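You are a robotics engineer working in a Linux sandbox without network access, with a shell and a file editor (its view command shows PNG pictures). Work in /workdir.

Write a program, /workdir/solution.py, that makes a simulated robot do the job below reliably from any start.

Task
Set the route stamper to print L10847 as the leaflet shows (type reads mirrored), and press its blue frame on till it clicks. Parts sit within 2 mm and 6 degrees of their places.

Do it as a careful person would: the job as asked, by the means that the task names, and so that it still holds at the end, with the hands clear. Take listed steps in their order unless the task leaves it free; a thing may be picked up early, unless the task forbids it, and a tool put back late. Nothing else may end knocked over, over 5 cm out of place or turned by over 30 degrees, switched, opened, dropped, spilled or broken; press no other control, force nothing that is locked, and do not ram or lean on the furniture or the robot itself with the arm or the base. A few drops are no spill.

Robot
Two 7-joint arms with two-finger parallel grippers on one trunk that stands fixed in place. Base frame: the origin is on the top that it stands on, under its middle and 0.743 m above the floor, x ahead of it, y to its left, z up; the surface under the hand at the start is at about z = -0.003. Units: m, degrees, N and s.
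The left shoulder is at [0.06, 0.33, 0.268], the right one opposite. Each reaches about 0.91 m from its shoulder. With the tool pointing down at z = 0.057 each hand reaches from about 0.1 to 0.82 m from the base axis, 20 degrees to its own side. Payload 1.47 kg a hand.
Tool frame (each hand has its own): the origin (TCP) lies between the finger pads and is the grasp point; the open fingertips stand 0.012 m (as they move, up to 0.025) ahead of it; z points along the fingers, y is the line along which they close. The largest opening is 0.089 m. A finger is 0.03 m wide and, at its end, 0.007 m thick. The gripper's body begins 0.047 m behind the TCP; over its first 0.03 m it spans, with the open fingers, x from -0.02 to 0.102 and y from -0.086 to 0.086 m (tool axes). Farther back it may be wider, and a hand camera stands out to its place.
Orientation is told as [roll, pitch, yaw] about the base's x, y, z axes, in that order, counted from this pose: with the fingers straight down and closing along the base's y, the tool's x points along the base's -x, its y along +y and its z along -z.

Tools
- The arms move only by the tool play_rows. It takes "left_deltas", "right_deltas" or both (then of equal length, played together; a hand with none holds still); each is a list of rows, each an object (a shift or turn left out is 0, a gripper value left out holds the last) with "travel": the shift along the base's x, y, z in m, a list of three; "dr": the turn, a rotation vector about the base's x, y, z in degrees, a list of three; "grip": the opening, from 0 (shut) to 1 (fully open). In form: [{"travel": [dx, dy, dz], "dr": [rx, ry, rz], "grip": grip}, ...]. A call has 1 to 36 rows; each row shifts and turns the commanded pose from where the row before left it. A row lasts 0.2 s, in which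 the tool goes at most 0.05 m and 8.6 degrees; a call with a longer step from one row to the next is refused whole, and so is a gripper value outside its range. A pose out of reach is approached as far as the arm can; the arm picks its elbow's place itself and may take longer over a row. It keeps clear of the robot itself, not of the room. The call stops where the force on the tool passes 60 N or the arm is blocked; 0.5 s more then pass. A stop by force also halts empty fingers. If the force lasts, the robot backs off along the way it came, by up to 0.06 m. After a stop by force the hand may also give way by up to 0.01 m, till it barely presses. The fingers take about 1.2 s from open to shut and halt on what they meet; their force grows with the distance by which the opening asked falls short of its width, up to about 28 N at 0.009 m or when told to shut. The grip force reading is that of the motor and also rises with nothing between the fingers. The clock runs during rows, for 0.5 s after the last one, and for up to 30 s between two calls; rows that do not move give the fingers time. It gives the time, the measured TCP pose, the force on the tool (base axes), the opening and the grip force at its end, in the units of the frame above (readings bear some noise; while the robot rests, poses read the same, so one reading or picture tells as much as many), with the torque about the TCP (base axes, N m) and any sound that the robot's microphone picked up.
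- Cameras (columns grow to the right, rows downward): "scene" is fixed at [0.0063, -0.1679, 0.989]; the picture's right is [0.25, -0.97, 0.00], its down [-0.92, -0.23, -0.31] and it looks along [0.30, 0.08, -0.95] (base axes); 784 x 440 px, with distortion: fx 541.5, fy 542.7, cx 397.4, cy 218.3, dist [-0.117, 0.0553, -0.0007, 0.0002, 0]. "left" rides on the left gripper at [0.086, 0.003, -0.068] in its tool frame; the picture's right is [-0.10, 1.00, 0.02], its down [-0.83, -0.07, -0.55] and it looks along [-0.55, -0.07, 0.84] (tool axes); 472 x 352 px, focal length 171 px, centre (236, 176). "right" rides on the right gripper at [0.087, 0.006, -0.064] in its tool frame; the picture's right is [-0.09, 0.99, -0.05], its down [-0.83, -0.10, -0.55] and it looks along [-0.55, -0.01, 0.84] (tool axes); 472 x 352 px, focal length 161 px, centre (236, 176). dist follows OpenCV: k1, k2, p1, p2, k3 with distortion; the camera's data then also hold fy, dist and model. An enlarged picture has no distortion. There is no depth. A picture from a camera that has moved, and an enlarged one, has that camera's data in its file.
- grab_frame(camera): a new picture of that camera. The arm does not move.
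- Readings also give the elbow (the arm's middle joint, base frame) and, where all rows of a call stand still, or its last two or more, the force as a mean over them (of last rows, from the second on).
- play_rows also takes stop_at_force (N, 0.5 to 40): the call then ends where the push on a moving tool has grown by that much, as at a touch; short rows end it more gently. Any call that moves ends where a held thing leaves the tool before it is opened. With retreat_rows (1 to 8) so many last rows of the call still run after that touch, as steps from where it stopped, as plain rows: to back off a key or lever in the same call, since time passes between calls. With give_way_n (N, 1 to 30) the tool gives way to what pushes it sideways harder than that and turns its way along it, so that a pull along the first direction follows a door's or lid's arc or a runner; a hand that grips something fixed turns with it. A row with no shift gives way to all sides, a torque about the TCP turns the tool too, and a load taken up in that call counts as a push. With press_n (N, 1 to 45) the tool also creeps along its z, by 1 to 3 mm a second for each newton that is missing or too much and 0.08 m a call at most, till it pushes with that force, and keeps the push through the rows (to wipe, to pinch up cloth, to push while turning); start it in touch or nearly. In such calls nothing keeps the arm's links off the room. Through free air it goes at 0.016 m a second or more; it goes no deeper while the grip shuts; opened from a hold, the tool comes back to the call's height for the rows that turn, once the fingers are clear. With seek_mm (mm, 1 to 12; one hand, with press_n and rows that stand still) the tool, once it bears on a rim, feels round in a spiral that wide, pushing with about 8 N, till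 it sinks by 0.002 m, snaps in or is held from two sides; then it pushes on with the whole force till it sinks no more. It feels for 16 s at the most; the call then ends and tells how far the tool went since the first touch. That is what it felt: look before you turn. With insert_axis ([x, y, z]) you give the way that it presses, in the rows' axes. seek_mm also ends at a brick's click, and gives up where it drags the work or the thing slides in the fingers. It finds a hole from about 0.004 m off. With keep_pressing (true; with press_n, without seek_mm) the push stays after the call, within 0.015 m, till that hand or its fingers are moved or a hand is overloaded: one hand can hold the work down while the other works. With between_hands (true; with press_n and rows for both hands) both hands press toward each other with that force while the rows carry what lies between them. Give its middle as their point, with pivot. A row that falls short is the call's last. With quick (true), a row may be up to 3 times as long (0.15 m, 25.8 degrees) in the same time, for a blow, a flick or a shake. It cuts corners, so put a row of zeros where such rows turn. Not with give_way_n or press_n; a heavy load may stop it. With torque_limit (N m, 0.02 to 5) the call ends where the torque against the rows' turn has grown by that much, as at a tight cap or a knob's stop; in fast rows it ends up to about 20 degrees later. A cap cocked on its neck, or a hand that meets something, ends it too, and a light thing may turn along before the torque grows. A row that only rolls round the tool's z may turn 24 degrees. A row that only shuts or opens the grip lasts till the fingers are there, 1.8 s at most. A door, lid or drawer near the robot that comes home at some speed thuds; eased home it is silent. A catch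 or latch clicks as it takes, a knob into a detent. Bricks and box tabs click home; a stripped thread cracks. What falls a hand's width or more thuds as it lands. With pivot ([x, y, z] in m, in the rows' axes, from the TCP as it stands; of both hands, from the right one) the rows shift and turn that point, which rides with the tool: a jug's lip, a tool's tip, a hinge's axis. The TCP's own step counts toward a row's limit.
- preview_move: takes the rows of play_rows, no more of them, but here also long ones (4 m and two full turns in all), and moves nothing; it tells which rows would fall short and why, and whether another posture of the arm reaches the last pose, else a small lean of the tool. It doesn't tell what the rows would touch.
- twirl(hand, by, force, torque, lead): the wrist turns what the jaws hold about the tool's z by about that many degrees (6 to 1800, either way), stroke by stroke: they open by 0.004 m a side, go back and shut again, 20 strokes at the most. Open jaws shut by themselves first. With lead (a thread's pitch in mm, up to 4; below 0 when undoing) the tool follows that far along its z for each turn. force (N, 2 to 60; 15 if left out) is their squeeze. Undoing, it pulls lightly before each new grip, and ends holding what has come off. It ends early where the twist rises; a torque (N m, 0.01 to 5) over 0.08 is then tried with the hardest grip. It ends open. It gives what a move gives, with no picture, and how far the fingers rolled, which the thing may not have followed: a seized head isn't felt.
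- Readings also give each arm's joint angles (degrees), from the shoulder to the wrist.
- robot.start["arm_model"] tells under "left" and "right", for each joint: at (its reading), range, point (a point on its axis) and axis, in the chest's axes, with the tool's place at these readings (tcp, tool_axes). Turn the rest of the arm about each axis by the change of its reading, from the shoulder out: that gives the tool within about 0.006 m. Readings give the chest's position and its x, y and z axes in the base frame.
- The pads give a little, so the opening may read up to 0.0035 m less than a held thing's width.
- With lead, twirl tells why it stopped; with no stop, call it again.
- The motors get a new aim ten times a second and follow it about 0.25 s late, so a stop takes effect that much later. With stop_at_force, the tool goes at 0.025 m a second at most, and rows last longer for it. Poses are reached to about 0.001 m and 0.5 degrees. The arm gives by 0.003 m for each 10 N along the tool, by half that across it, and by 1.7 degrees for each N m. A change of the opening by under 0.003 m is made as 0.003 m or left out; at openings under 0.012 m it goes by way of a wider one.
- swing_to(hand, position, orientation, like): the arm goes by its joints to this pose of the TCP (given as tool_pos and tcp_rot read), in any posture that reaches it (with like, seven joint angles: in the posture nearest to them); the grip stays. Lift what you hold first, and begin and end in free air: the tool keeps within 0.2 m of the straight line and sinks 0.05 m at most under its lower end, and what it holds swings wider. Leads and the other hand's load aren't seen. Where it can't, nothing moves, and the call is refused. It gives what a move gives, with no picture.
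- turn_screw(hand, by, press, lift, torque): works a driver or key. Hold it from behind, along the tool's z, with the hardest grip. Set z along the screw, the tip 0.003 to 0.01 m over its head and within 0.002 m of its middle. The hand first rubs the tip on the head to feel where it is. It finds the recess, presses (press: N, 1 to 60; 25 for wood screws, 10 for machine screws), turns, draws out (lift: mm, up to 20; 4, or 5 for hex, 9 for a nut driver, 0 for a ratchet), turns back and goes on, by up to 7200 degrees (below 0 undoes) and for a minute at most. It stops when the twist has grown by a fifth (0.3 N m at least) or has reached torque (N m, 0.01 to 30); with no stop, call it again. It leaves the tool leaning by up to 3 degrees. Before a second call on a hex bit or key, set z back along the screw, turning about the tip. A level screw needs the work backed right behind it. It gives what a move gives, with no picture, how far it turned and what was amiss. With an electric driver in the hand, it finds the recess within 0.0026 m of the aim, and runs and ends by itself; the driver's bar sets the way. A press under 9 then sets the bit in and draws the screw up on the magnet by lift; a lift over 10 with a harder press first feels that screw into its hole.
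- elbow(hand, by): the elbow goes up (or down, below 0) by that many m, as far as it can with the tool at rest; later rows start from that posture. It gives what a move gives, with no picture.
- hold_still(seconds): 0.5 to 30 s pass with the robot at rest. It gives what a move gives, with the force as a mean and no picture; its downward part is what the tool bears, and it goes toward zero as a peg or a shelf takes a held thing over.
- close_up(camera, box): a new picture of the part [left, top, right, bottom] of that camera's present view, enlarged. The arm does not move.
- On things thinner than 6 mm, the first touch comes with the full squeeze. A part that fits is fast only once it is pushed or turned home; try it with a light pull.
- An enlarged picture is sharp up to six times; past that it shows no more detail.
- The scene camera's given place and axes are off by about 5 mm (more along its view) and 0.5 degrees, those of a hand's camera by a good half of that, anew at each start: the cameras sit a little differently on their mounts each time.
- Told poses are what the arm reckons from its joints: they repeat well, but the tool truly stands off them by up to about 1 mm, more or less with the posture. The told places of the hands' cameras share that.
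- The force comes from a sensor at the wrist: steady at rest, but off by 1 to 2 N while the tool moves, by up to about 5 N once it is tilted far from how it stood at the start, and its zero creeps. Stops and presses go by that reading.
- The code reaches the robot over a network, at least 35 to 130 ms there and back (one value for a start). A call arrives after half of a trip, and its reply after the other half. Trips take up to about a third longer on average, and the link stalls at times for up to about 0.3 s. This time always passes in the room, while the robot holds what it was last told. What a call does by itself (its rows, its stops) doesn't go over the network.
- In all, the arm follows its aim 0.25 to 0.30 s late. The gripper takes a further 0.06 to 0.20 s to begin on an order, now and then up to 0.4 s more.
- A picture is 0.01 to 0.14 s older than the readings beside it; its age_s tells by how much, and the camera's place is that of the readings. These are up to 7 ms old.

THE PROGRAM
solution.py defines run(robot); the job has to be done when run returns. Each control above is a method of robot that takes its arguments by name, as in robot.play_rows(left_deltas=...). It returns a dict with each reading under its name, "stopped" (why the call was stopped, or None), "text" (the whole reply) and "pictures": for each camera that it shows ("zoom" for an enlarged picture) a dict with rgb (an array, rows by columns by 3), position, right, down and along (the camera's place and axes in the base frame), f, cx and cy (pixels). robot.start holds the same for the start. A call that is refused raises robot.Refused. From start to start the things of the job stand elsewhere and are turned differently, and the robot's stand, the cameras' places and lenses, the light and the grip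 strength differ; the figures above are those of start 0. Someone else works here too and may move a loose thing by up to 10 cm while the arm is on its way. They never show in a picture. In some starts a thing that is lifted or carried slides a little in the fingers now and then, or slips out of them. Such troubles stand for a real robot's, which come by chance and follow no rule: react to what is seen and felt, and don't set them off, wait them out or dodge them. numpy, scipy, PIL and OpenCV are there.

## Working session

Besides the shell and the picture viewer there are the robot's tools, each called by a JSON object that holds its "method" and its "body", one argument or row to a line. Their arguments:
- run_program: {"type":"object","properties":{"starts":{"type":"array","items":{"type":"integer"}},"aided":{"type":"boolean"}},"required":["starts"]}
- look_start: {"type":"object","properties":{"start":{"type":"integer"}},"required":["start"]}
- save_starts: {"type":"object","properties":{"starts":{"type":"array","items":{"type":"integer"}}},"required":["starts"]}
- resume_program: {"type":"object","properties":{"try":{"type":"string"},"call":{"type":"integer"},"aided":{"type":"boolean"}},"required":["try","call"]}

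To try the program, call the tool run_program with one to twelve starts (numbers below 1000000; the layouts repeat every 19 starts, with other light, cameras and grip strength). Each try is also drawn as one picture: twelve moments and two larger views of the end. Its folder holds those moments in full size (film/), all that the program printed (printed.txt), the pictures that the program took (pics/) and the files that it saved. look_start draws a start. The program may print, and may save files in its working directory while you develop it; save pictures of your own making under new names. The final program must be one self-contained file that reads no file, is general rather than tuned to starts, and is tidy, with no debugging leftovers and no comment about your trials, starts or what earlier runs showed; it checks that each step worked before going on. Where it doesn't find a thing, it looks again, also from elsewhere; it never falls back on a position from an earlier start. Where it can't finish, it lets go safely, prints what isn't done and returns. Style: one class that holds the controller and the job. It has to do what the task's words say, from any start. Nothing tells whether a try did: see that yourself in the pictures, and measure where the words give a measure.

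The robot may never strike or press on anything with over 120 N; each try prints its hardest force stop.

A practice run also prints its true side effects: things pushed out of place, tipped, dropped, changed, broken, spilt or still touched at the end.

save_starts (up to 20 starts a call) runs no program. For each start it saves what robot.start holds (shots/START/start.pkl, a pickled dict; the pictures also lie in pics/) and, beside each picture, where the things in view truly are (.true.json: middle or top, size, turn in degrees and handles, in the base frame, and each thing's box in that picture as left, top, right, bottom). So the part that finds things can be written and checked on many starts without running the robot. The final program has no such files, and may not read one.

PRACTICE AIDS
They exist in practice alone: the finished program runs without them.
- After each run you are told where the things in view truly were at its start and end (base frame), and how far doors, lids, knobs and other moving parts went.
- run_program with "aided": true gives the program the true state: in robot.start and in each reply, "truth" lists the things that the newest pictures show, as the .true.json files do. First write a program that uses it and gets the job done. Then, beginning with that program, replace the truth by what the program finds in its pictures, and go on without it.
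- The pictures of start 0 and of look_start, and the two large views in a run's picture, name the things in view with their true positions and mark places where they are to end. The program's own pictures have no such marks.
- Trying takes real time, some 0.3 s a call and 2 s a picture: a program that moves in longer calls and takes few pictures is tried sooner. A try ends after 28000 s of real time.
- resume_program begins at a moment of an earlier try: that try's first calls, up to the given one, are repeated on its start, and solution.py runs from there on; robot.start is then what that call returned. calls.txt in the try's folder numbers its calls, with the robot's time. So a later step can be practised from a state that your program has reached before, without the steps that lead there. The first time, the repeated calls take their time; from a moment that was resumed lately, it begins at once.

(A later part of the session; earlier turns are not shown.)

```bash
cd /workdir; mkdir -p dev; cat > dev/base.py <<'E'
import numpy as np, cv2, pickle
from scipy.spatial.transform import Rotation as Rot
R0=np.diag([-1.,1.,-1.])
def tool_R(rpy): return Rot.from_euler('xyz',rpy,degrees=True).as_matrix()@R0
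class B:
    def __init__(s,robot):
        s.r=robot; s.st=robot.start; s.n=0; s.truth={t['name']:t for t in robot.start.get('truth',[])}
        s.cmd={h:(np.array(s.st[h+'_tool_pos']),tool_R(s.st[h+'_tcp_rot'])) for h in('left','right')}
    def upd(s,r):
        if 'left_tool_pos' in r: s.st=r
        for t in r.get('truth',[]) or []: s.truth[t['name']]=t
        return r
    def T(s,k):
        return [t for n,t in s.truth.items() if k in n][0]
    def move(s,h,p=None,rpy=None,grip=None,step=0.045,**kw):
        p0,Ra=s.cmd[h]
        p=p0 if p is None else np.array(p,float); Rb=Ra if rpy is None else tool_R(rpy)
        rv=Rot.from_matrix(Rb@Ra.T).as_rotvec(degrees=True)
        n=int(max(1,np.ceil(np.linalg.norm(p-p0)/step),np.ceil(np.linalg.norm(rv)/8)))
        row={'travel':((p-p0)/n).tolist(),'dr':(rv/n).tolist()}
        if grip is not None: row['grip']=grip
        while n>0:
            r=s.upd(s.r.play_rows(**{h+'_deltas':[row]*min(n,36)},**kw)); n-=36
            if r['stopped']: break
        s.cmd[h]=(p,Rb)
        print('move',h,p.round(4),rpy,'->',r[h+'_tool_pos'],r[h+'_tcp_rot'],r[h+'_joint angles'],r[h+'_ft_force'],r[h+'_gripper_width'],r['stopped'],r['clock'])
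        if r['stopped']: s.cmd[h]=(np.array(r[h+'_tool_pos']),tool_R(r[h+'_tcp_rot']))
        return r
    def save(s,name,pic):
        d=dict(pic); d['state']={k:v for k,v in s.st.items() if k not in('pictures','text')}
        pickle.dump(d,open(name+'.pkl','wb')); cv2.imwrite(name+'.png',np.array(pic['rgb'])[...,::-1])
    def grab(s,c,name):
        r=s.upd(s.r.grab_frame(camera=c)); p=r['pictures'][c]; s.save(name,p); return p
    def zoom(s,c,box,name):
        r=s.upd(s.r.close_up(camera=c,box=[int(b) for b in box])); p=r['pictures']['zoom']; s.save(name,p)
        print(name,box,{k:(v if k!='rgb' else v.shape) for k,v in p.items()}); return p
    def zoom_at(s,c,pic,P,z,name):
        d=np.array(P)-pic['position']; w=d@pic['along']; u=pic['cx']+pic['f']*(d@pic['right'])/w; v=pic['cy']+pic['f']*(d@pic['down'])/w
        H,W=pic['rgb'].shape[:2]; a=W/z/2;b=H/z/2
        u=np.clip(u,a,W-a);v=np.clip(v,b,H-b)
        return s.zoom(c,[u-a,v-b,u+a,v+b],name)
E
cat dev/base.py > solution.py; cat >> solution.py <<'E'
def run(robot):
    b=B(robot)
    print(b.truth)
    r=b.move('right',[0.36,-0.16,0.22],[0,-25,0])
    print(r['text'], r['pictures'].keys())
    p=b.grab('right','a0')
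    L=np.array(b.T('leaflet')['centre'])
    b.zoom_at('right',p,L+[-0.03,0,0],1.7,'leaf')
    for i,dy in enumerate([0.15,0.05,-0.05,-0.15]):
        b.zoom_at('right',p,L+[0.0,dy,0.04],4,f'leaf_t{i}')
    for i,dy in enumerate([0.15,0.02,-0.13]):
        b.zoom_at('right',p,L+[-0.065,dy,-0.07],4.5,f'leaf_b{i}')
    c=np.array(b.T('body')['centre'])
    b.move('right',c+[0.03,0,0.08],[0,0,0])
    p=b.grab('right','a1')
    b.zoom_at('right',p,c+[0,0,0.02],1.5,'body0')
    b.zoom_at('right',p,c+[0.06,0,0.02],4,'body1')
    b.zoom_at('right',p,c+[-0.06,0,0.02],4,'body2')
    b.move('right',c+[0,-0.03,0.07],[0,0,90])
    p=b.grab('right','a2')
    b.zoom_at('right',p,c+[0,0,0.01],2,'body3')
    b.zoom_at('right',p,c+[0.06,0,0.01],4,'body4')
    b.zoom_at('right',p,c+[-0.06,0,0.01],4,'body5')
    c=np.array(b.T('locking')['centre'])
    b.move('right',c+[0.03,-0.0,0.08],[0,0,60])
    p=b.grab('right','a3')
    b.zoom_at('right',p,c+[0,0,0.0],2,'frame0')
    b.move('right',[0.33,-0.35,0.2],[0,0,0])
    c=np.array(b.T('four')['centre'])
    b.move('left',c+[0,0,0.06],[0,0,0])
    p=b.grab('left','a4')
    for k in ['four','one','three','seven','six','letter h','eight']:
        b.zoom_at('left',p,b.T(k)['centre'],6,'blk_'+k.split()[-1])
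    print(b.truth)
E
```

```text
(no output)
```

{"method": "run_program", "body": {
  "starts": [0],
  "aided": true
}}

```text
start 0: the program ran to its end; ended at 13 s after 33 calls; force stops 0; side effects: none; picture: runs/002_start0/film.png
truly, at the start (base frame, m): route stamper body middle [0.331, -0.159, 0.02], turned -179.0 degrees; figure four type block middle [0.362, 0.092, 0.021], turned 63.0 degrees; figure zero type block middle [0.228, 0.002, 0.018], turned 60.0 degrees; figure seven type block middle [0.309, 0.004, 0.021], turned 6.0 degrees; figure one type block middle [0.36, 0.14, 0.021], turned -101.0 degrees; letter l type block middle [0.243, 0.154, 0.013], turned -9.0 degrees; figure eight type block middle [0.43, -0.038, 0.021], turned 3.0 degrees; blue locking frame middle [0.251, -0.406, 0.015], turned 19.0 degrees; figure three type block middle [0.432, 0.051, 0.021], turned -100.0 degrees; type board middle [0.362, 0.063, 0.001], turned -100.0 degrees; figure six type block middle [0.351, 0.005, 0.021], turned -103.0 degrees; letter h type block middle [0.292, 0.076, 0.021], turned -100.0 degrees; route stamper leaflet middle [0.58, -0.166, 0.13], turned -94.0 degrees; frame rest middle [0.247, -0.396, 0.005], turned -92.0 degrees
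truly, at the end (base frame, m): route stamper body middle [0.331, -0.159, 0.02], turned -179.0 degrees; figure four type block middle [0.362, 0.092, 0.021], turned 63.0 degrees; figure zero type block middle [0.228, 0.002, 0.018], turned 60.0 degrees; figure seven type block middle [0.309, 0.004, 0.021], turned 6.0 degrees; figure one type block middle [0.36, 0.14, 0.021], turned -101.0 degrees; letter l type block middle [0.243, 0.154, 0.013], turned -9.0 degrees; figure eight type block middle [0.43, -0.038, 0.021], turned 3.0 degrees; blue locking frame middle [0.251, -0.406, 0.015], turned 19.0 degrees; type board middle [0.362, 0.063, 0.001], turned -100.0 degrees; letter h type block middle [0.292, 0.076, 0.021], turned -100.0 degrees; figure three type block middle [0.432, 0.051, 0.021], turned -100.0 degrees; figure six type block middle [0.351, 0.005, 0.021], turned -103.0 degrees; route stamper leaflet middle [0.58, -0.166, 0.13], turned -94.0 degrees; frame rest middle [0.247, -0.396, 0.005], turned -92.0 degrees
 'age_s': 0.029, 'rgb': (352, 472, 3)}
{'route stamper body': {'name': 'route stamper body', 'centre': [0.331, -0.159, 0.02], 'size': [0.175, 0.053, 0.046], 'yaw': -179.0, 'tilt': 0, 'foot_top_z': [-0.003, 0.043]}, 'figure four type block': {'name': 'figure four type block', 'centre': [0.362, 0.092, 0.021], 'size': [0.019, 0.035, 0.031], 'yaw': 63.0, 'tilt': 0, 'foot_top_z': [0.005, 0.036]}, 'figure zero type block': {'name': 'figure zero type block', 'centre': [0.228, 0.002, 0.018], 'size': [0.019, 0.035, 0.031], 'yaw': 60.0, 'tilt': 16, 'foot_top_z': [-0.003, 0.038]}, 'figure seven type block': {'name': 'figure seven type block', 'centre': [0.309, 0.004, 0.021], 'size': [0.019, 0.035, 0.031], 'yaw': 6.0, 'tilt': 0, 'foot_top_z': [0.005, 0.036]},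 'figure one type block': {'name': 'figure one type block', 'centre': [0.36, 0.14, 0.021], 'size': [0.019, 0.035, 0.031], 'yaw': -101.0, 'tilt': 0, 'foot_top_z': [0.005, 0.036]}, 'letter l type block': {'name': 'letter l type block', 'centre': [0.243, 0.154, 0.013], 'size': [0.019, 0.035, 0.031], 'yaw': -9.0, 'tilt': 0, 'foot_top_z': [-0.003, 0.028]}, 'figure eight type block': {'name': 'figure eight type block', 'centre': [0.43, -0.038, 0.021], 'size': [0.019, 0.035, 0.031], 'yaw': 3.0, 'tilt': 0, 'foot_top_z': [0.005, 0.036]}, 'blue locking frame': {'name': 'blue locking frame', 'centre': [0.251, -0.406, 0.015], 'size': [0.175, 0.053, 0.009], 'yaw': 19.0, 'tilt': 6, 'foot_top_z': [0.004, 0.025]}, 'figure three type block': {'name': 'figure three type block', 'centre': [0.432, 0.051, 0.021], 'size': [0.019, 0.035, 0.031], 'yaw': -100.0, 'tilt': 0, 'foot_top_z': [0.005, 0.036]}, 'type board': {'name': 'type board', 'centre': [0.362, 0.063, 0.001], 'size': [0.192, 0.216, 0.008], 'yaw': -100.0, 'tilt': 0, 'foot_top_z': [-0.003, 0.005]}, 'figure six type block': {'name': 'figure six type block', 'centre': [0.351, 0.005, 0.021], 'size': [0.019, 0.035, 0.031], 'yaw': -103.0, 'tilt': 0, 'foot_top_z': [0.005, 0.036]}, 'letter h type block': {'name': 'letter h type block', 'centre': [0.292, 0.076, 0.021], 'size': [0.019, 0.035, 0.031], 'yaw': -100.0, 'tilt': 0, 'foot_top_z': [0.005, 0.036]}, 'route stamper leaflet': {'name': 'route stamper leaflet', 'centre': [0.58, -0.166, 0.13], 'size': [0.42, 0.193, 0.265], 'yaw': -94.0, 'tilt': 0, 'foot_top_z': [-0.003, 0.263]}, 'frame rest': {'name': 'frame rest', 'centre': [0.247, -0.396, 0.005], 'size': [0.186, 0.09, 0.016], 'yaw': -92.0, 'tilt': 0, 'foot_top_z': [-0.003, 0.013]}}
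```

```bash
cd /workdir; ls runs runs/002_start0 runs/002_start0/*/ | head -120; grep -v "^{" runs/002_start0/printed.txt | cut -c1-420 | head -50; cat runs/002_start0/calls.txt | cut -c1-150 | head -12
```

```text
runs:
002_start0

runs/002_start0:
a0.pkl
a0.png
a1.pkl
a1.png
a2.pkl
a2.png
a3.pkl
a3.png
a4.pkl
a4.png
blk_eight.pkl
blk_eight.png
blk_four.pkl
blk_four.png
blk_h.pkl
blk_h.png
blk_one.pkl
blk_one.png
blk_seven.pkl
blk_seven.png
blk_six.pkl
blk_six.png
blk_three.pkl
blk_three.png
body0.pkl
body0.png
body1.pkl
body1.png
body2.pkl
body2.png
body3.pkl
body3.png
body4.pkl
body4.png
body5.pkl
body5.png
calls.txt
film
film.png
frame0.pkl
frame0.png
leaf.pkl
leaf.png
leaf_b0.pkl
leaf_b0.png
leaf_b1.pkl
leaf_b1.png
leaf_b2.pkl
leaf_b2.png
leaf_t0.pkl
leaf_t0.png
leaf_t1.pkl
leaf_t1.png
leaf_t2.pkl
leaf_t2.png
leaf_t3.pkl
leaf_t3.png
pics
printed.txt
solution.py

runs/002_start0/film/:
00_0s.png
01_0s.png
02_7s.png
03_7s.png
04_7s.png
05_7s.png
06_12s.png
07_12s.png
08_12s.png
09_12s.png
10_13s.png
11_13s.png

runs/002_start0/pics/:
000_left.json
000_left.png
000_right.json
000_right.png
000_scene.json
000_scene.png
002_right.json
002_right.png
003_zoom.json
003_zoom.png
004_zoom.json
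004_zoom.png
005_zoom.json
005_zoom.png
006_zoom.json
006_zoom.png
007_zoom.json
007_zoom.png
008_zoom.json
008_zoom.png
009_zoom.json
009_zoom.png
010_zoom.json
010_zoom.png
012_right.json
012_right.png
013_zoom.json
013_zoom.png
014_zoom.json
014_zoom.png
015_zoom.json
015_zoom.png
018_right.json
018_right.png
019_zoom.json
019_zoom.png
020_zoom.json
020_zoom.png
021_zoom.json
021_zoom.png
move right [ 0.36 -0.16  0.22] [0, -25, 0] -> [0.3602, -0.1598, 0.2207] [0.1, -25.1, 0.1] [52.0, -40.8, -14.9, 158.5, -35.7, 46.4, -119.5] [-0.6, -0.4, 0.7] 0.0888 None 1.4
clock: 1.4
left_tool_pos: [0.4457, 0.1258, 0.2633]
left_tcp_rot: [0.0, 0.0, 0.0]
left_ft_force: [-0.1, 0.0, -0.3]
left_ft_torque: [0.0, -0.01, 0.0]
left_gripper_width: 0.0888
left_grasp_force: 0.1
left_joint angles: [42.2, -7.8, -13.5, 119.4, -2.0, 68.2, -150.5]
left_elbow: [0.0758, 0.3319, 0.565]
right_tool_pos: [0.3602, -0.1598, 0.2207]
right_tcp_rot: [0.1, -25.1, 0.1]
right_ft_force: [-0.6, -0.4, 0.7]
right_ft_torque: [0.05, -0.07, 0.02]
right_gripper_width: 0.0888
right_grasp_force: 0.1
right_joint angles: [52.0, -40.8, -14.9, 158.5, -35.7, 46.4, -119.5]
right_elbow: [-0.024, -0.4588, 0.523]
right joints allow a turn about the tool's z of: [360.0, -80.0]
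chest position: [0.0001, -0.0001, 0.2679]
chest axes: [[1.0, 0.0, 0.0], [0.0, 1.0, 0.0], [0.0, 0.0, 1.0]] dict_keys([])
leaf [np.float64(94.66116712290889), np.float64(104.37508082701908), np.float64(372.30822594643826), np.float64(311.43390435643084)] {'position': array([ 0.2545, -0.1537,  0.2413]), 'right': array([0.057 , 0.9948, 0.0849]), 'down': array([ 0.5221, -0.1022,  0.8467]), 'along': array([ 0.851 , -0.0039, -0.5253]), 'f': 273.0, 'cx': 241.1, 'cy': 122.5, 'age_s': 0.042, 'rgb': (352, 472, 3)}
leaf_t0 [np.float64(253.59300682452238), np.float64(181.07097541527477), np.float64(371.5930068245224), np.float64(269.0709754152748)] {'position': array([ 0.2545, -0.1538,  0.2413]), 'right': array([0.0573, 0.9947, 0.0855]), 'down': array([ 0.5222, -0.1028,  0.8466]), 'along': array([ 0.8509, -0.0038, -0.5254]), 'f': 643.1, 'cx': -68.0, 'cy': -20.0, 'age_s': 0.024, 'rgb': (352, 472, 3)}
leaf_t1 [np.float64(202.57918486366333), np.float64(186.21525664210273), np.float64(320.57918486366333), np.float64(274.21525664210276)] {'position': array([ 0.2545, -0.1538,  0.2413]), 'right': array([0.0573, 0.9947, 0.0856]), 'down': array([ 0.5222, -0.1029,  0.8466]), 'along': array([ 0.8509, -0.0038, -0.5254]), 'f': 643.1, 'cx': 136.0, 'cy': -40.0, 'age_s': 0.027, 'rgb': (352, 472, 3)}
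leaf_t2 [np.float64(151.70156398095224), np.float64(191.34580322560345), np.float64(269.70156398095224), np.float64(279.34580322560345)] {'position': array([ 0.2545, -0.1538,  0.2413]), 'right': array([0.0573, 0.9947, 0.0856]), 'down': array([ 0.5223, -0.1029,  0.8465]), 'along': array([ 0.8509, -0.0038, -0.5255]), 'f': 643.1, 'cx': 340.0, 'cy': -60.0, 'age_s': 0.03, 'rgb': (352, 472, 3)}
leaf_t3 [np.float64(100.95959944159503), np.float64(196.46267009733998), np.float64(218.95959944159503), np.float64(284.46267009734)] {'position': array([ 0.2545, -0.1538,  0.2413]), 'right': array([0.0573, 0.9947, 0.0857]), 'down': array([ 0.5223, -0.103 ,  0.8465]), 'along': array([ 0.8508, -0.0037, -0.5255]), 'f': 643.1, 'cx': 544.0, 'cy': -80.0, 'age_s': 0.043, 'rgb': (352, 472, 3)}
leaf_b0 [np.float64(252.93302943904757), np.float64(120.96294045227509), np.float64(357.8219183279365), np.float64(199.18516267449732)] {'position': array([ 0.2545, -0.1538,  0.2413]), 'right': array([0.0573, 0.9947, 0.0857]), 'down': array([ 0.5223, -0.103 ,  0.8465]), 'along': array([ 0.8508, -0.0037, -0.5255]), 'f': 716.4, 'cx': -69.2, 'cy': 249.5, 'age_s': 0.023, 'rgb': (352, 472, 3)}
leaf_b1 [np.float64(187.18007479269778), np.float64(127.7067904051737), np.float64(292.0689636815867), np.float64(205.92901262739593)] {'position': array([ 0.2545, -0.1537,  0.2413]), 'right': array([0.0573, 0.9947, 0.0857]), 'down': array([ 0.5223, -0.103 ,  0.8465]), 'along': array([ 0.8508, -0.0037, -0.5255]), 'f': 722.8, 'cx': 220.3, 'cy': 221.0, 'age_s': 0.026, 'rgb': (352, 472, 3)}
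leaf_b2 [np.float64(111.59232058106026), np.float64(135.45933134301526), np.float64(216.48120946994914), np.float64(213.6815535652375)] {'position': array([ 0.2545, -0.1537,  0.2413]), 'right': array([0.0573, 0.9947, 0.0857]), 'down': array([ 0.5223, -0.103 ,  0.8465]), 'along': array([ 0.8508, -0.0037, -0.5255]), 'f': 722.8, 'cx': 561.9, 'cy': 185.0, 'age_s': 0.039, 'rgb': (352, 472, 3)}
move right [ 0.361 -0.159  0.1  ] [0, 0, 0] -> [0.3615, -0.1591, 0.1003] [0.0, 0.1, 0.0] [63.8, -13.3, -35.3, 151.9, -11.9, 39.6, -141.6] [-0.1, -0.2, 0.5] 0.0888 None 3.7
body0 [np.float64(69.81910612209856), np.float64(34.67435598222666), np.float64(384.48577278876525), np.float64(269.34102264889333)] {'position': array([ 0.2746, -0.1528,  0.1646]), 'right': array([0.0885, 0.9947, 0.051 ]), 'down': array([ 0.8323, -0.102 ,  0.545 ]), 'along': array([ 0.5474, -0.0058, -0.8369]), 'f': 240.8, 'cx': 250.2, 'cy': 212.7, 'age_s': 0.037, 'rgb': (352, 472, 3)}
body1 [np.float64(174.99402671278398), np.float64(160.5314960731207), np.float64(292.994026712784), np.float64(248.5314960731207)] {'position': array([ 0.2747, -0.1528,  0.1646]), 'right': array([0.0881, 0.9948, 0.0515]), 'down': array([ 0.8319, -0.1019,  0.5455]), 'along': array([ 0.5479, -0.0053, -0.8365]), 'f': 643.1, 'cx': 248.0, 'cy': 64.0, 'age_s': 0.016, 'rgb': (352, 472, 3)}
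body2 [np.float64(156.92539420449611), np.float64(21.816118114760826), np.float64(274.9253942044961), np.float64(109.81611811476083)] {'position': array([ 0.2747, -0.1528,  0.1644]), 'right': array([0.0881, 0.9948, 0.0515]), 'down': array([ 0.8319, -0.1019,  0.5455]), 'along': array([ 0.5479, -0.0052, -0.8365]), 'f': 643.1, 'cx': 320.0, 'cy': 620.0, 'age_s': 0.019, 'rgb': (352, 472, 3)}
move right [ 0.331 -0.189  0.09 ] [0, 0, 90] -> [0.3329, -0.1853, 0.0918] [0.1, 0.0, 81.6] [118.3, -115.7, -71.1, 151.4, -86.6, 121.4, -175.3] [0.1, -0.1, 0.0] 0.0888 None 7.2
body3 [np.float64(120.99119810381316), np.float64(112.21530745242245), np.float64(356.9911981038132), np.float64(288.21530745242245)] {'position': array([ 0.314 , -0.2705,  0.156 ]), 'right': array([-0.971 ,  0.2337,  0.0506]), 'down': array([0.2228, 0.8082, 0.5451]), 'along': array([ 0.0865,  0.5405, -0.8368]), 'f': 321.6, 'cx': 232.0, 'cy': 128.0, 'age_s': 0.044, 'rgb': (352, 472, 3)}
body4 [np.float64(125.49998292330787), np.float64(167.96944158171624), np.float64(243.49998292330787), np.float64(255.96944158171624)] {'position': array([ 0.3141, -0.2705,  0.1561]), 'right': array([-0.971 ,  0.2339,  0.0505]), 'down': array([0.2229, 0.8083, 0.545 ]), 'along': array([ 0.0866,  0.5404, -0.8369]), 'f': 643.1, 'cx': 444.0, 'cy': 36.0, 'age_s': 0.014, 'rgb': (352, 472, 3)}
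body5 [np.float64(237.96437793525473), np.float64(143.71008932903916), np.float64(355.96437793525473), np.float64(231.71008932903916)] {'position': array([ 0.3141, -0.2705,  0.1561]), 'right': array([-0.971 ,  0.234 ,  0.0504]), 'down': array([0.223 , 0.8083, 0.5449]), 'along': array([ 0.0867,  0.5404, -0.8369]), 'f': 643.1, 'cx': -4.0, 'cy': 132.0, 'age_s': 0.017, 'rgb': (352, 472, 3)}
move right [ 0.281 -0.406  0.095] [0, 0, 60] -> [0.3149, -0.2599, 0.094] [-0.3, 0.4, 70.7] [98.5, -115.9, -70.6, 159.2, -82.0, 121.3, -175.4] [-0.2, 0.0, 0.0] 0.0888 None 8.5
frame0 [np.float64(102.78804586358362), np.float64(0.0), np.float64(338.78804586358365), np.float64(176.0)] {'position': array([ 0.2798, -0.339 ,  0.1586]), 'right': array([-0.9097,  0.4128,  0.0447]), 'down': array([0.3698, 0.7563, 0.5396]), 'along': array([ 0.1889,  0.5074, -0.8407]), 'f': 321.6, 'cx': 268.0, 'cy': 352.0, 'age_s': 0.026, 'rgb': (352, 472, 3)}
move right [ 0.33 -0.35  0.2 ] [0, 0, 0] -> [0.3637, -0.2025, 0.1999] [-0.3, 0.3, 10.6] [113.1, -83.4, -59.3, 139.4, -61.5, 104.4, -112.7] [0.1, -0.4, 0.1] 0.0888 None 10.9
move left [0.362 0.092 0.081] [0, 0, 0] -> [0.3613, 0.0915, 0.0806] [0.1, 0.0, 0.0] [45.6, -1.0, -7.2, 145.7, -0.3, 35.4, -141.3] [0.1, 0.2, -0.1] 0.0888 None 12.5
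blk_four [np.float64(206.25918690577384), np.float64(148.31070543046863), np.float64(284.92585357244053), np.float64(206.97737209713532)] {'position': array([0.2757, 0.0938, 0.1502]), 'right': array([ 0.0998,  0.995 , -0.0142]), 'down': array([ 0.8327, -0.0758,  0.5486]), 'along': array([ 0.5448, -0.0666, -0.8359]), 'f': 1034.3, 'cx': 181.5, 'cy': 169.9, 'age_s': 0.038, 'rgb': (352, 472, 3)}
blk_one [np.float64(260.4187727624622), np.float64(142.36871904540482), np.float64(339.0854394291288), np.float64(201.0353857120715)] {'position': array([0.276 , 0.0941, 0.1503]), 'right': array([ 0.0992,  0.995 , -0.0144]), 'down': array([ 0.8327, -0.0752,  0.5487]), 'along': array([ 0.5449, -0.0664, -0.8359]), 'f': 1019.8, 'cx': -142.8, 'cy': 202.8, 'age_s': 0.017, 'rgb': (352, 472, 3)}
blk_three [np.float64(174.70137331864035), np.float64(201.55408383114045), np.float64(253.36803998530704), np.float64(260.2207504978071)] {'position': array([0.2764, 0.0941, 0.1505]), 'right': array([ 0.0987,  0.995 , -0.0144]), 'down': array([ 0.8327, -0.0747,  0.5486]), 'along': array([ 0.5448, -0.0662, -0.836 ]), 'f': 1019.8, 'cx': 370.2, 'cy': -149.2, 'age_s': 0.03, 'rgb': (352, 472, 3)}
blk_seven [np.float64(87.76304709721794), np.float64(100.0173194018705), np.float64(166.42971376388462), np.float64(158.68398606853717)] {'position': array([0.2765, 0.0942, 0.1506]), 'right': array([ 0.0985,  0.9951, -0.0145]), 'down': array([ 0.8328, -0.0744,  0.5487]), 'along': array([ 0.5448, -0.0662, -0.836 ]), 'f': 1021.3, 'cx': 890.2, 'cy': 456.8, 'age_s': 0.044, 'rgb': (352, 472, 3)}
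blk_six [np.float64(109.48440338799386), np.float64(145.43826847427204), np.float64(188.15107005466055), np.float64(204.10493514093872)] {'position': array([0.2765, 0.0942, 0.1506]), 'right': array([ 0.0984,  0.9951, -0.0146]), 'down': array([ 0.8328, -0.0743,  0.5487]), 'along': array([ 0.5448, -0.0662, -0.836 ]), 'f': 1019.8, 'cx': 758.0, 'cy': 184.9, 'age_s': 0.013, 'rgb': (352, 472, 3)}
blk_h [np.float64(176.19154002077846), np.float64(66.13136545237423), np.float64(254.85820668744515), np.float64(124.79803211904088)] {'position': array([0.2766, 0.0942, 0.1506]), 'right': array([ 0.0983,  0.9951, -0.0147]), 'down': array([ 0.8327, -0.0742,  0.5487]), 'along': array([ 0.5449, -0.0662, -0.8359]), 'f': 1034.3, 'cx': 363.1, 'cy': 666.2, 'age_s': 0.016, 'rgb': (352, 472, 3)}
blk_eight [np.float64(99.59246542820526), np.float64(204.55710657043826), np.float64(178.25913209487194), np.float64(263.2237732371049)] {'position': array([0.2766, 0.0942, 0.1507]), 'right': array([ 0.0983,  0.9951, -0.0147]), 'down': array([ 0.8327, -0.0742,  0.5487]), 'along': array([ 0.5449, -0.0663, -0.8359]), 'f': 1019.8, 'cx': 817.7, 'cy': -167.1, 'age_s': 0.029, 'rgb': (352, 472, 3)}
1 1.4 s play_rows
2 1.5 s grab_frame
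3 1.6 s close_up
4 1.8 s close_up
5 1.9 s close_up
6 1.9 s close_up
7 2.0 s close_up
8 2.1 s close_up
9 2.2 s close_up
10 2.3 s close_up
11 3.7 s play_rows
12 3.8 s grab_frame
```

```bash
cd /workdir; cat > dev/mont.py <<'E'
import sys,cv2,numpy as np
# usage: mont.py out cols rot(0/1) files...
out,cols,rot=sys.argv[1],int(sys.argv[2]),int(sys.argv[3])
ims=[cv2.imread(f) for f in sys.argv[4:]]
res=[]
for f,i in zip(sys.argv[4:],ims):
    if rot&1: i=i[::-1,::-1].copy()
    if not rot&2: i=(255*np.clip(i/max(np.percentile(i,99.5),30),0,1)**0.75).astype(np.uint8)
    cv2.putText(i,f.split('/')[-1][:-4],(3,12),0,0.45,(0,255,255),1); res.append(i)
H=max(i.shape[0] for i in res);W=max(i.shape[1] for i in res)
res=[np.pad(i,((0,H-i.shape[0]),(0,W-i.shape[1]),(0,0))) for i in res]
while len(res)%cols: res.append(res[0]*0)
cv2.imwrite(out,np.vstack([np.hstack(res[i:i+cols]) for i in range(0,len(res),cols)]))
E
R=runs/002_start0; python3 dev/mont.py v/a.png 3 1 $R/leaf.png $R/leaf_t?.png $R/leaf_b?.png $R/a0.png;  python3 dev/mont.py v/b.png 3 1 $R/body?.png $R/frame0.png $R/a1.png $R/a2.png; python3 dev/mont.py v/c.png 4 1 $R/blk*.png $R/a4.png
```

```text
(no output)
```

View /workdir/v/a.png

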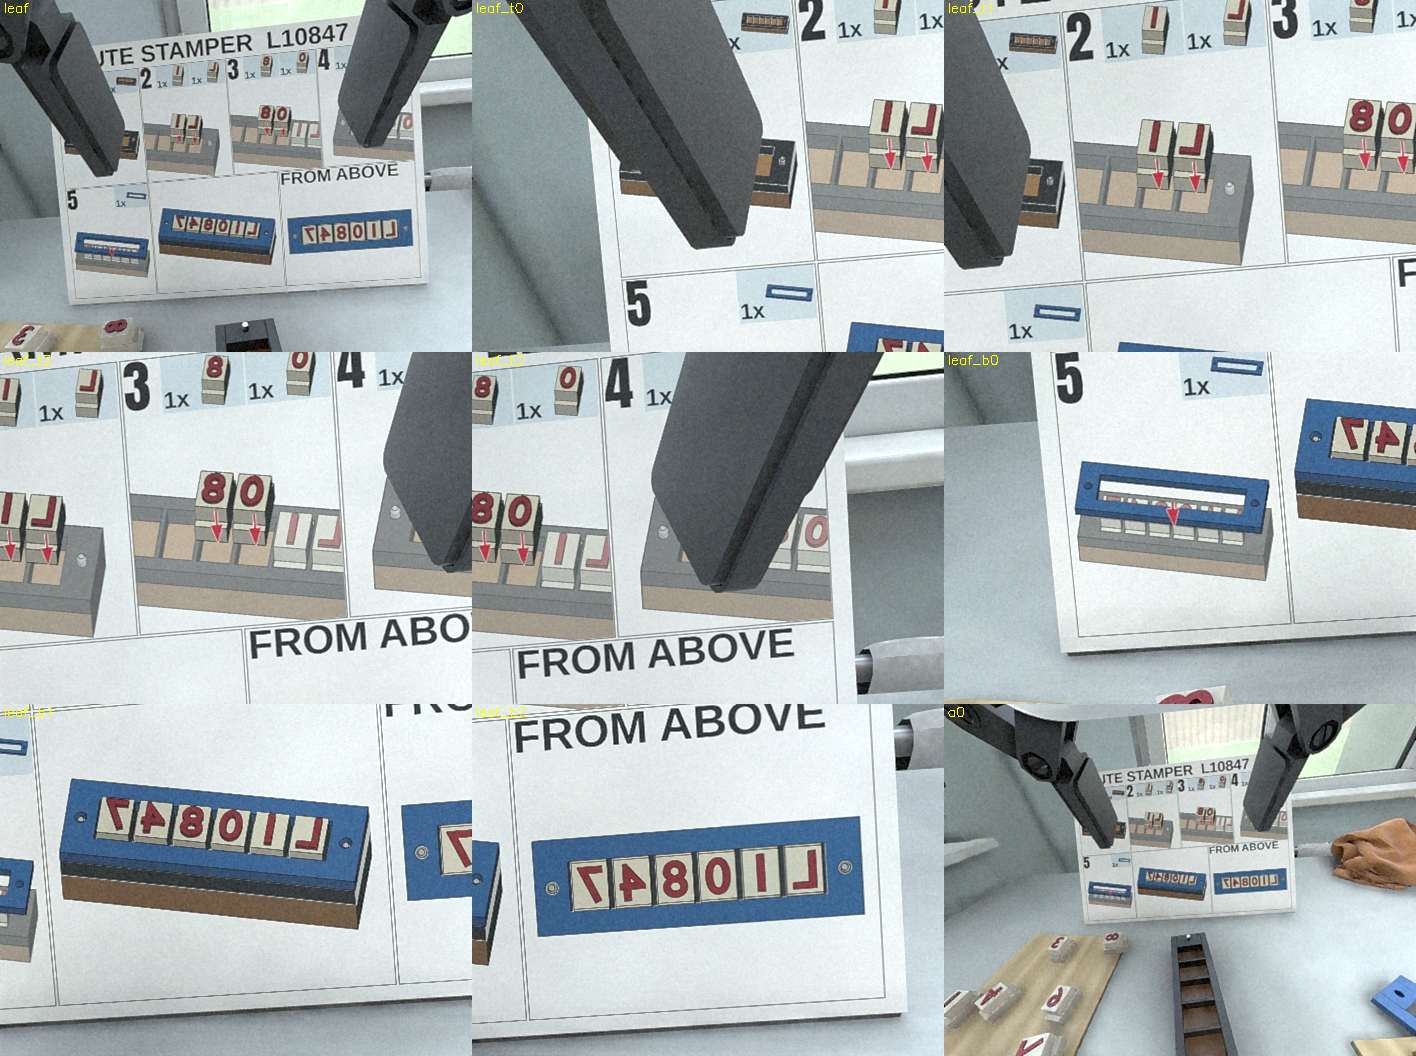

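View /workdir/v/b.png

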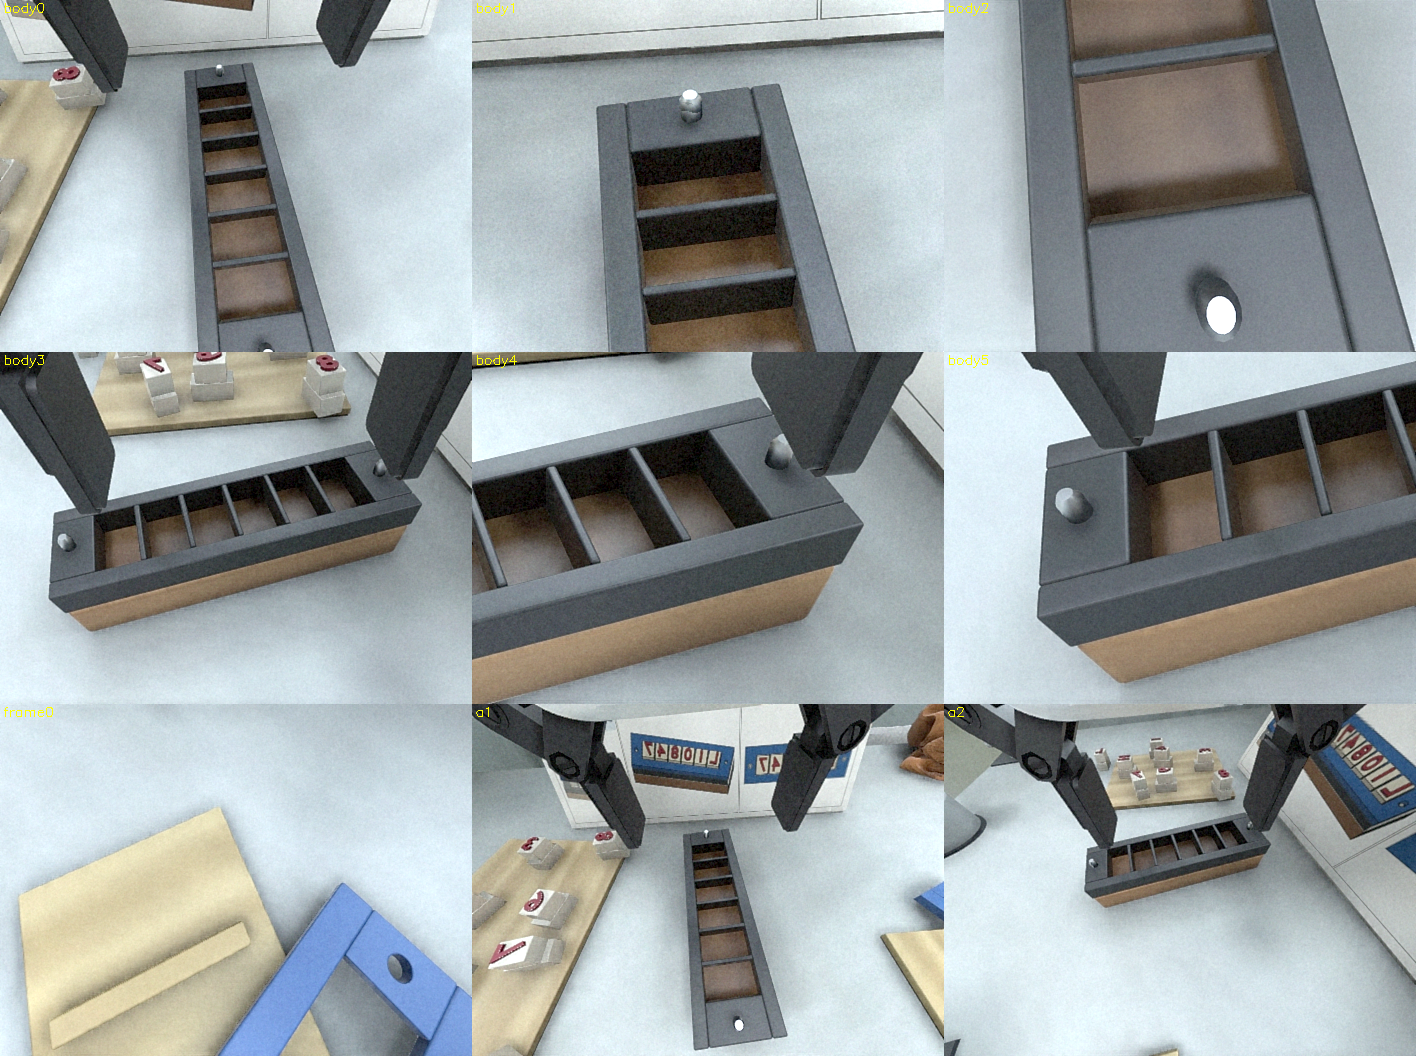

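View /workdir/v/c.png

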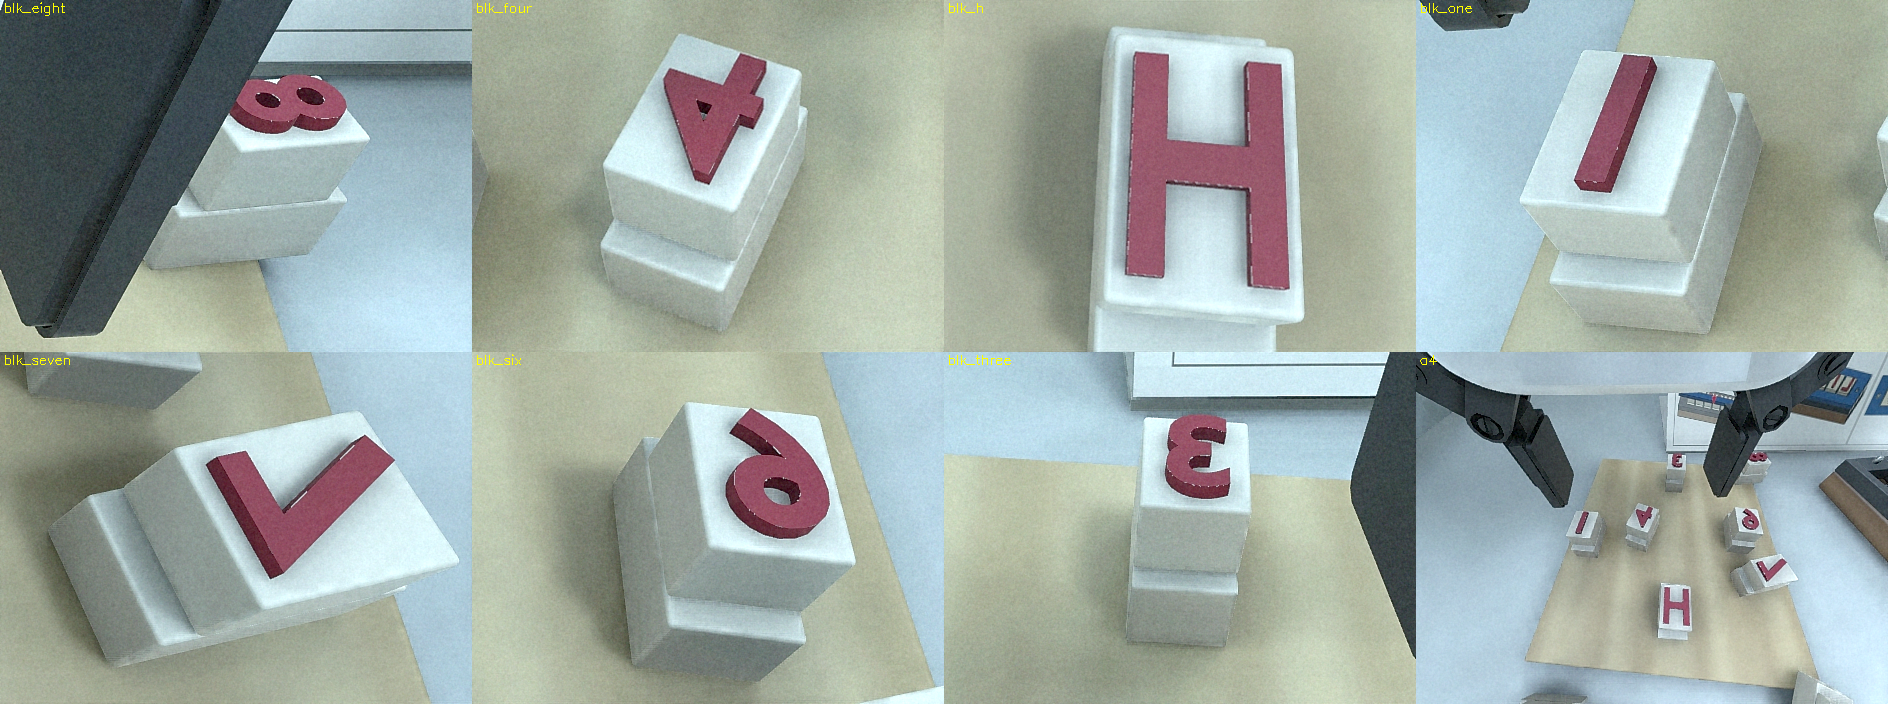

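{"method": "save_starts", "body": {
  "starts": [19,24,30,36,38,43,49,55,1005,2006]
}}

```text
shots/19: start.pkl, pics/000_scene.true.json, pics/000_right.true.json, pics/000_left.true.json
shots/24: start.pkl, pics/000_scene.true.json, pics/000_right.true.json, pics/000_left.true.json
shots/30: start.pkl, pics/000_scene.true.json, pics/000_right.true.json, pics/000_left.true.json
shots/36: start.pkl, pics/000_scene.true.json, pics/000_right.true.json, pics/000_left.true.json
shots/38: start.pkl, pics/000_scene.true.json, pics/000_right.true.json, pics/000_left.true.json
shots/43: start.pkl, pics/000_scene.true.json, pics/000_right.true.json, pics/000_left.true.json
shots/49: start.pkl, pics/000_scene.true.json, pics/000_right.true.json, pics/000_left.true.json
shots/55: start.pkl, pics/000_scene.true.json, pics/000_right.true.json, pics/000_left.true.json
shots/1005: start.pkl, pics/000_scene.true.json, pics/000_right.true.json, pics/000_left.true.json
shots/2006: start.pkl, pics/000_scene.true.json, pics/000_right.true.json, pics/000_left.true.json
```

```bash
cd /workdir; cat > /tmp/a.py <<'E'
import json,pickle,numpy as np,cv2,sys,os
sys.path.insert(0,'dev'); from base import *
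for s in [0,19,38,5,24,43,11,30]:
    th={}
    for c in ['scene','left','right']:
        for t in json.load(open(f'shots/{s}/pics/000_{c}.true.json'))['things']:
            th.setdefault(t['name'],t)
    b=[]
    for n in sorted(th):
        t=th[n]
        if 'size' in t and any(k in n for k in['eight','four','body','locking','letter l']):
            b.append(f"{n.split()[1]}({t['centre'][0]*1000:.0f},{t['centre'][1]*1000:.0f},{t['centre'][2]*1000:.0f};{t['yaw']:.0f} T{t['tilt']} {t['size'][0]})")
    print(s,' '.join(b))
np.set_printoptions(precision=3,suppress=True)
for s in sorted(map(int,os.listdir('shots'))):
    st=pickle.load(open(f'shots/{s}/start.pkl','rb'))
    o=''
    for h in('left','right'):
        p=st['pictures'][h]; R=tool_R(st[h+'_tcp_rot'])
        o+=f"{R.T@(p['position']-st[h+'_tool_pos'])} {R.T@p['along']} {p['f']} {p['cx']} {p['rgb'].shape[:2]} {p.get('dist','')}| "
    print(s,o,st['left_gripper_width'])
E
python3 /tmp/a.py; python3 dev/mont.py v/a.png 4 3 shots/{1,2,3,4,5,6,7,8,11,13,16,17}/pics/000_right.png
```

```text
0 locking(251,-406,15;19 T6 0.175) eight(430,-38,21;3 T0 0.019) four(362,92,21;63 T0 0.019) l(243,154,13;-9 T0 0.019) stamper(331,-159,20;-179 T0 0.175)
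19 locking(251,-406,15;19 T6 0.175) eight(430,-38,21;3 T0 0.019) four(362,92,21;63 T0 0.019) l(243,154,13;-9 T0 0.019) stamper(331,-159,20;-179 T0 0.175)
38 locking(251,-406,15;19 T6 0.175) eight(430,-38,21;3 T0 0.019) four(362,92,21;63 T0 0.019) l(243,154,13;-9 T0 0.019) stamper(331,-159,20;-179 T0 0.175)
5 locking(338,-284,11;-112 T0 0.169) eight(230,53,1;54 T90 0.019) four(261,236,15;163 T0 0.019) l(407,285,12;-139 T18 0.019) stamper(288,-64,14;-80 T0 0.169)
24 locking(338,-284,11;-112 T0 0.169) eight(228,49,1;-123 T90 0.019) four(261,236,15;163 T0 0.019) l(408,284,12;-140 T19 0.019) stamper(288,-64,14;-80 T0 0.169)
43 locking(338,-284,11;-112 T0 0.169) eight(223,46,1;55 T90 0.019) four(261,236,15;163 T0 0.019) l(408,286,11;-138 T17 0.019) stamper(288,-64,14;-80 T0 0.169)
11 locking(337,-354,21;-99 T0 0.181) eight(455,232,10;89 T90 0.02) four(242,137,24;-164 T0 0.02) l(261,186,24;25 T0 0.02) stamper(356,-125,24;42 T0 0.181)
30 locking(337,-354,21;-99 T0 0.181) eight(458,229,10;94 T90 0.02) four(242,137,24;-164 T0 0.02) l(261,186,24;25 T0 0.02) stamper(356,-125,24;42 T0 0.181)
0 [ 0.086  0.002 -0.069] [-0.545 -0.066  0.836] 170.9 236.0 (352, 472) | [ 0.087  0.006 -0.064] [-0.548 -0.008  0.836] 160.8 236.0 (352, 472) |  0.0888
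1 [ 0.089 -0.001 -0.068] [-0.539  0.008  0.843] 142.5 236.0 (352, 472) | [ 0.089 -0.004 -0.063] [-0.568  0.014  0.823] 146.9 236.0 (352, 472) |  0.0887
2 [ 0.086  0.006 -0.065] [-0.568  0.054  0.821] 153.1 236.0 (352, 472) | [ 0.082  0.005 -0.063] [-0.505 -0.014  0.863] 175.2 236.0 (352, 472) |  0.0888
3 [ 0.094 -0.003 -0.069] [-0.462 -0.05   0.885] 168.0 236.0 (352, 472) | [ 0.085  0.006 -0.067] [-0.568  0.01   0.823] 159.2 236.0 (352, 472) |  0.0888
4 [ 0.091 -0.004 -0.067] [-0.501 -0.018  0.865] 149.5 236.0 (352, 472) | [ 0.091 -0.005 -0.067] [-0.506 -0.007  0.863] 179.3 236.0 (352, 472) |  0.0887
5 [ 0.086  0.    -0.07 ] [-0.559  0.031  0.829] 162.6 236.0 (352, 472) | [ 0.09  -0.005 -0.065] [-0.512 -0.009  0.859] 164.8 236.0 (352, 472) |  0.0888
6 [ 0.083  0.004 -0.066] [-0.557  0.062  0.828] 145.8 236.0 (352, 472) | [ 0.085  0.003 -0.066] [-0.51  -0.002  0.86 ] 169.6 236.0 (352, 472) |  0.0888
7 [ 0.093 -0.007 -0.067] [-0.479 -0.007  0.878] 180.3 236.0 (352, 472) | [ 0.092  0.002 -0.067] [-0.57  -0.03   0.821] 173.0 236.0 (352, 472) |  0.0888
8 [ 0.09   0.002 -0.07 ] [-0.543  0.019  0.839] 170.0 236.0 (352, 472) | [ 0.085 -0.004 -0.064] [-0.496  0.059  0.866] 154.1 236.0 (352, 472) |  0.0889
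9 [ 0.089  0.001 -0.068] [-0.496 -0.027  0.868] 161.6 236.0 (352, 472) | [ 0.089  0.001 -0.064] [-0.581 -0.039  0.813] 179.6 236.0 (352, 472) |  0.0888
10 [ 0.085  0.005 -0.069] [-0.558 -0.004  0.83 ] 168.9 236.0 (352, 472) | [ 0.084 -0.005 -0.066] [-0.518 -0.006  0.855] 151.8 236.0 (352, 472) |  0.0889
11 [ 0.091 -0.005 -0.066] [-0.573 -0.019  0.82 ] 151.1 236.0 (352, 472) | [ 0.095  0.005 -0.069] [-0.468 -0.009  0.884] 180.5 236.0 (352, 472) |  0.0888
12 [ 0.096  0.003 -0.071] [-0.529  0.051  0.847] 175.7 236.0 (352, 472) | [ 0.093  0.003 -0.066] [-0.459 -0.031  0.888] 179.2 236.0 (352, 472) |  0.0888
13 [ 0.086  0.004 -0.068] [-0.486  0.007  0.874] 150.9 236.0 (352, 472) | [ 0.092 -0.002 -0.069] [-0.577 -0.044  0.816] 149.1 236.0 (352, 472) |  0.0889
14 [ 0.088 -0.002 -0.071] [-0.44   0.004  0.898] 170.6 236.0 (352, 472) | [ 0.088  0.004 -0.068] [-0.466 -0.026  0.884] 157.2 236.0 (352, 472) |  0.0889
15 [ 0.091 -0.005 -0.071] [-0.453 -0.011  0.891] 166.7 236.0 (352, 472) | [ 0.09   0.003 -0.066] [-0.576  0.062  0.815] 154.1 236.0 (352, 472) |  0.0888
16 [ 0.09  -0.005 -0.07 ] [-0.582  0.05   0.812] 174.0 236.0 (352, 472) | [ 0.085  0.004 -0.062] [-0.443  0.041  0.896] 147.0 236.0 (352, 472) |  0.0888
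17 [ 0.09   0.003 -0.07 ] [-0.449 -0.051  0.892] 157.8 236.0 (352, 472) | [ 0.091 -0.005 -0.066] [-0.531  0.07   0.845] 151.5 236.0 (352, 472) |  0.0888
18 [ 0.092 -0.006 -0.068] [-0.482 -0.044  0.875] 174.4 236.0 (352, 472) | [ 0.085  0.001 -0.064] [-0.484  0.063  0.873] 169.0 236.0 (352, 472) |  0.0889
19 [ 0.093 -0.002 -0.067] [-0.531 -0.044  0.846] 166.2 236.0 (352, 472) | [ 0.089 -0.005 -0.066] [-0.575 -0.066  0.816] 162.1 236.0 (352, 472) |  0.0888
24 [ 0.09  -0.005 -0.07 ] [-0.486  0.059  0.872] 162.9 236.0 (352, 472) | [ 0.09  -0.004 -0.065] [-0.501 -0.027  0.865] 146.6 236.0 (352, 472) |  0.0889
30 [ 0.085  0.003 -0.066] [-0.517 -0.05   0.854] 148.6 236.0 (352, 472) | [ 0.091  0.003 -0.064] [-0.543  0.018  0.84 ] 178.9 236.0 (352, 472) |  0.0887
36 [ 0.095  0.    -0.071] [-0.465  0.043  0.884] 175.6 236.0 (352, 472) | [ 0.085 -0.003 -0.066] [-0.459  0.049  0.887] 172.5 236.0 (352, 472) |  0.0889
38 [ 0.087 -0.    -0.07 ] [-0.483  0.019  0.875] 145.1 236.0 (352, 472) | [ 0.085  0.006 -0.066] [-0.55  -0.023  0.835] 151.6 236.0 (352, 472) |  0.0888
43 [ 0.088 -0.002 -0.069] [-0.511  0.058  0.858] 163.2 236.0 (352, 472) | [ 0.092 -0.005 -0.068] [-0.527 -0.004  0.85 ] 159.9 236.0 (352, 472) |  0.0887
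49 [ 0.092  0.004 -0.067] [-0.556 -0.052  0.829] 144.8 236.0 (352, 472) | [ 0.087 -0.005 -0.067] [-0.565 -0.023  0.825] 147.4 236.0 (352, 472) |  0.0888
55 [ 0.089 -0.    -0.068] [-0.512  0.052  0.858] 161.0 236.0 (352, 472) | [ 0.089  0.002 -0.063] [-0.492  0.031  0.87 ] 145.5 236.0 (352, 472) |  0.0888
1005 [ 0.083 -0.001 -0.066] [-0.58   0.032  0.814] 150.3 236.0 (352, 472) | [ 0.087  0.006 -0.067] [-0.555 -0.04   0.831] 143.9 236.0 (352, 472) |  0.0888
2006 [ 0.089 -0.004 -0.067] [-0.516  0.01   0.856] 157.2 236.0 (352, 472) | [ 0.094  0.005 -0.067] [-0.466 -0.057  0.883] 165.7 236.0 (352, 472) |  0.0888
```

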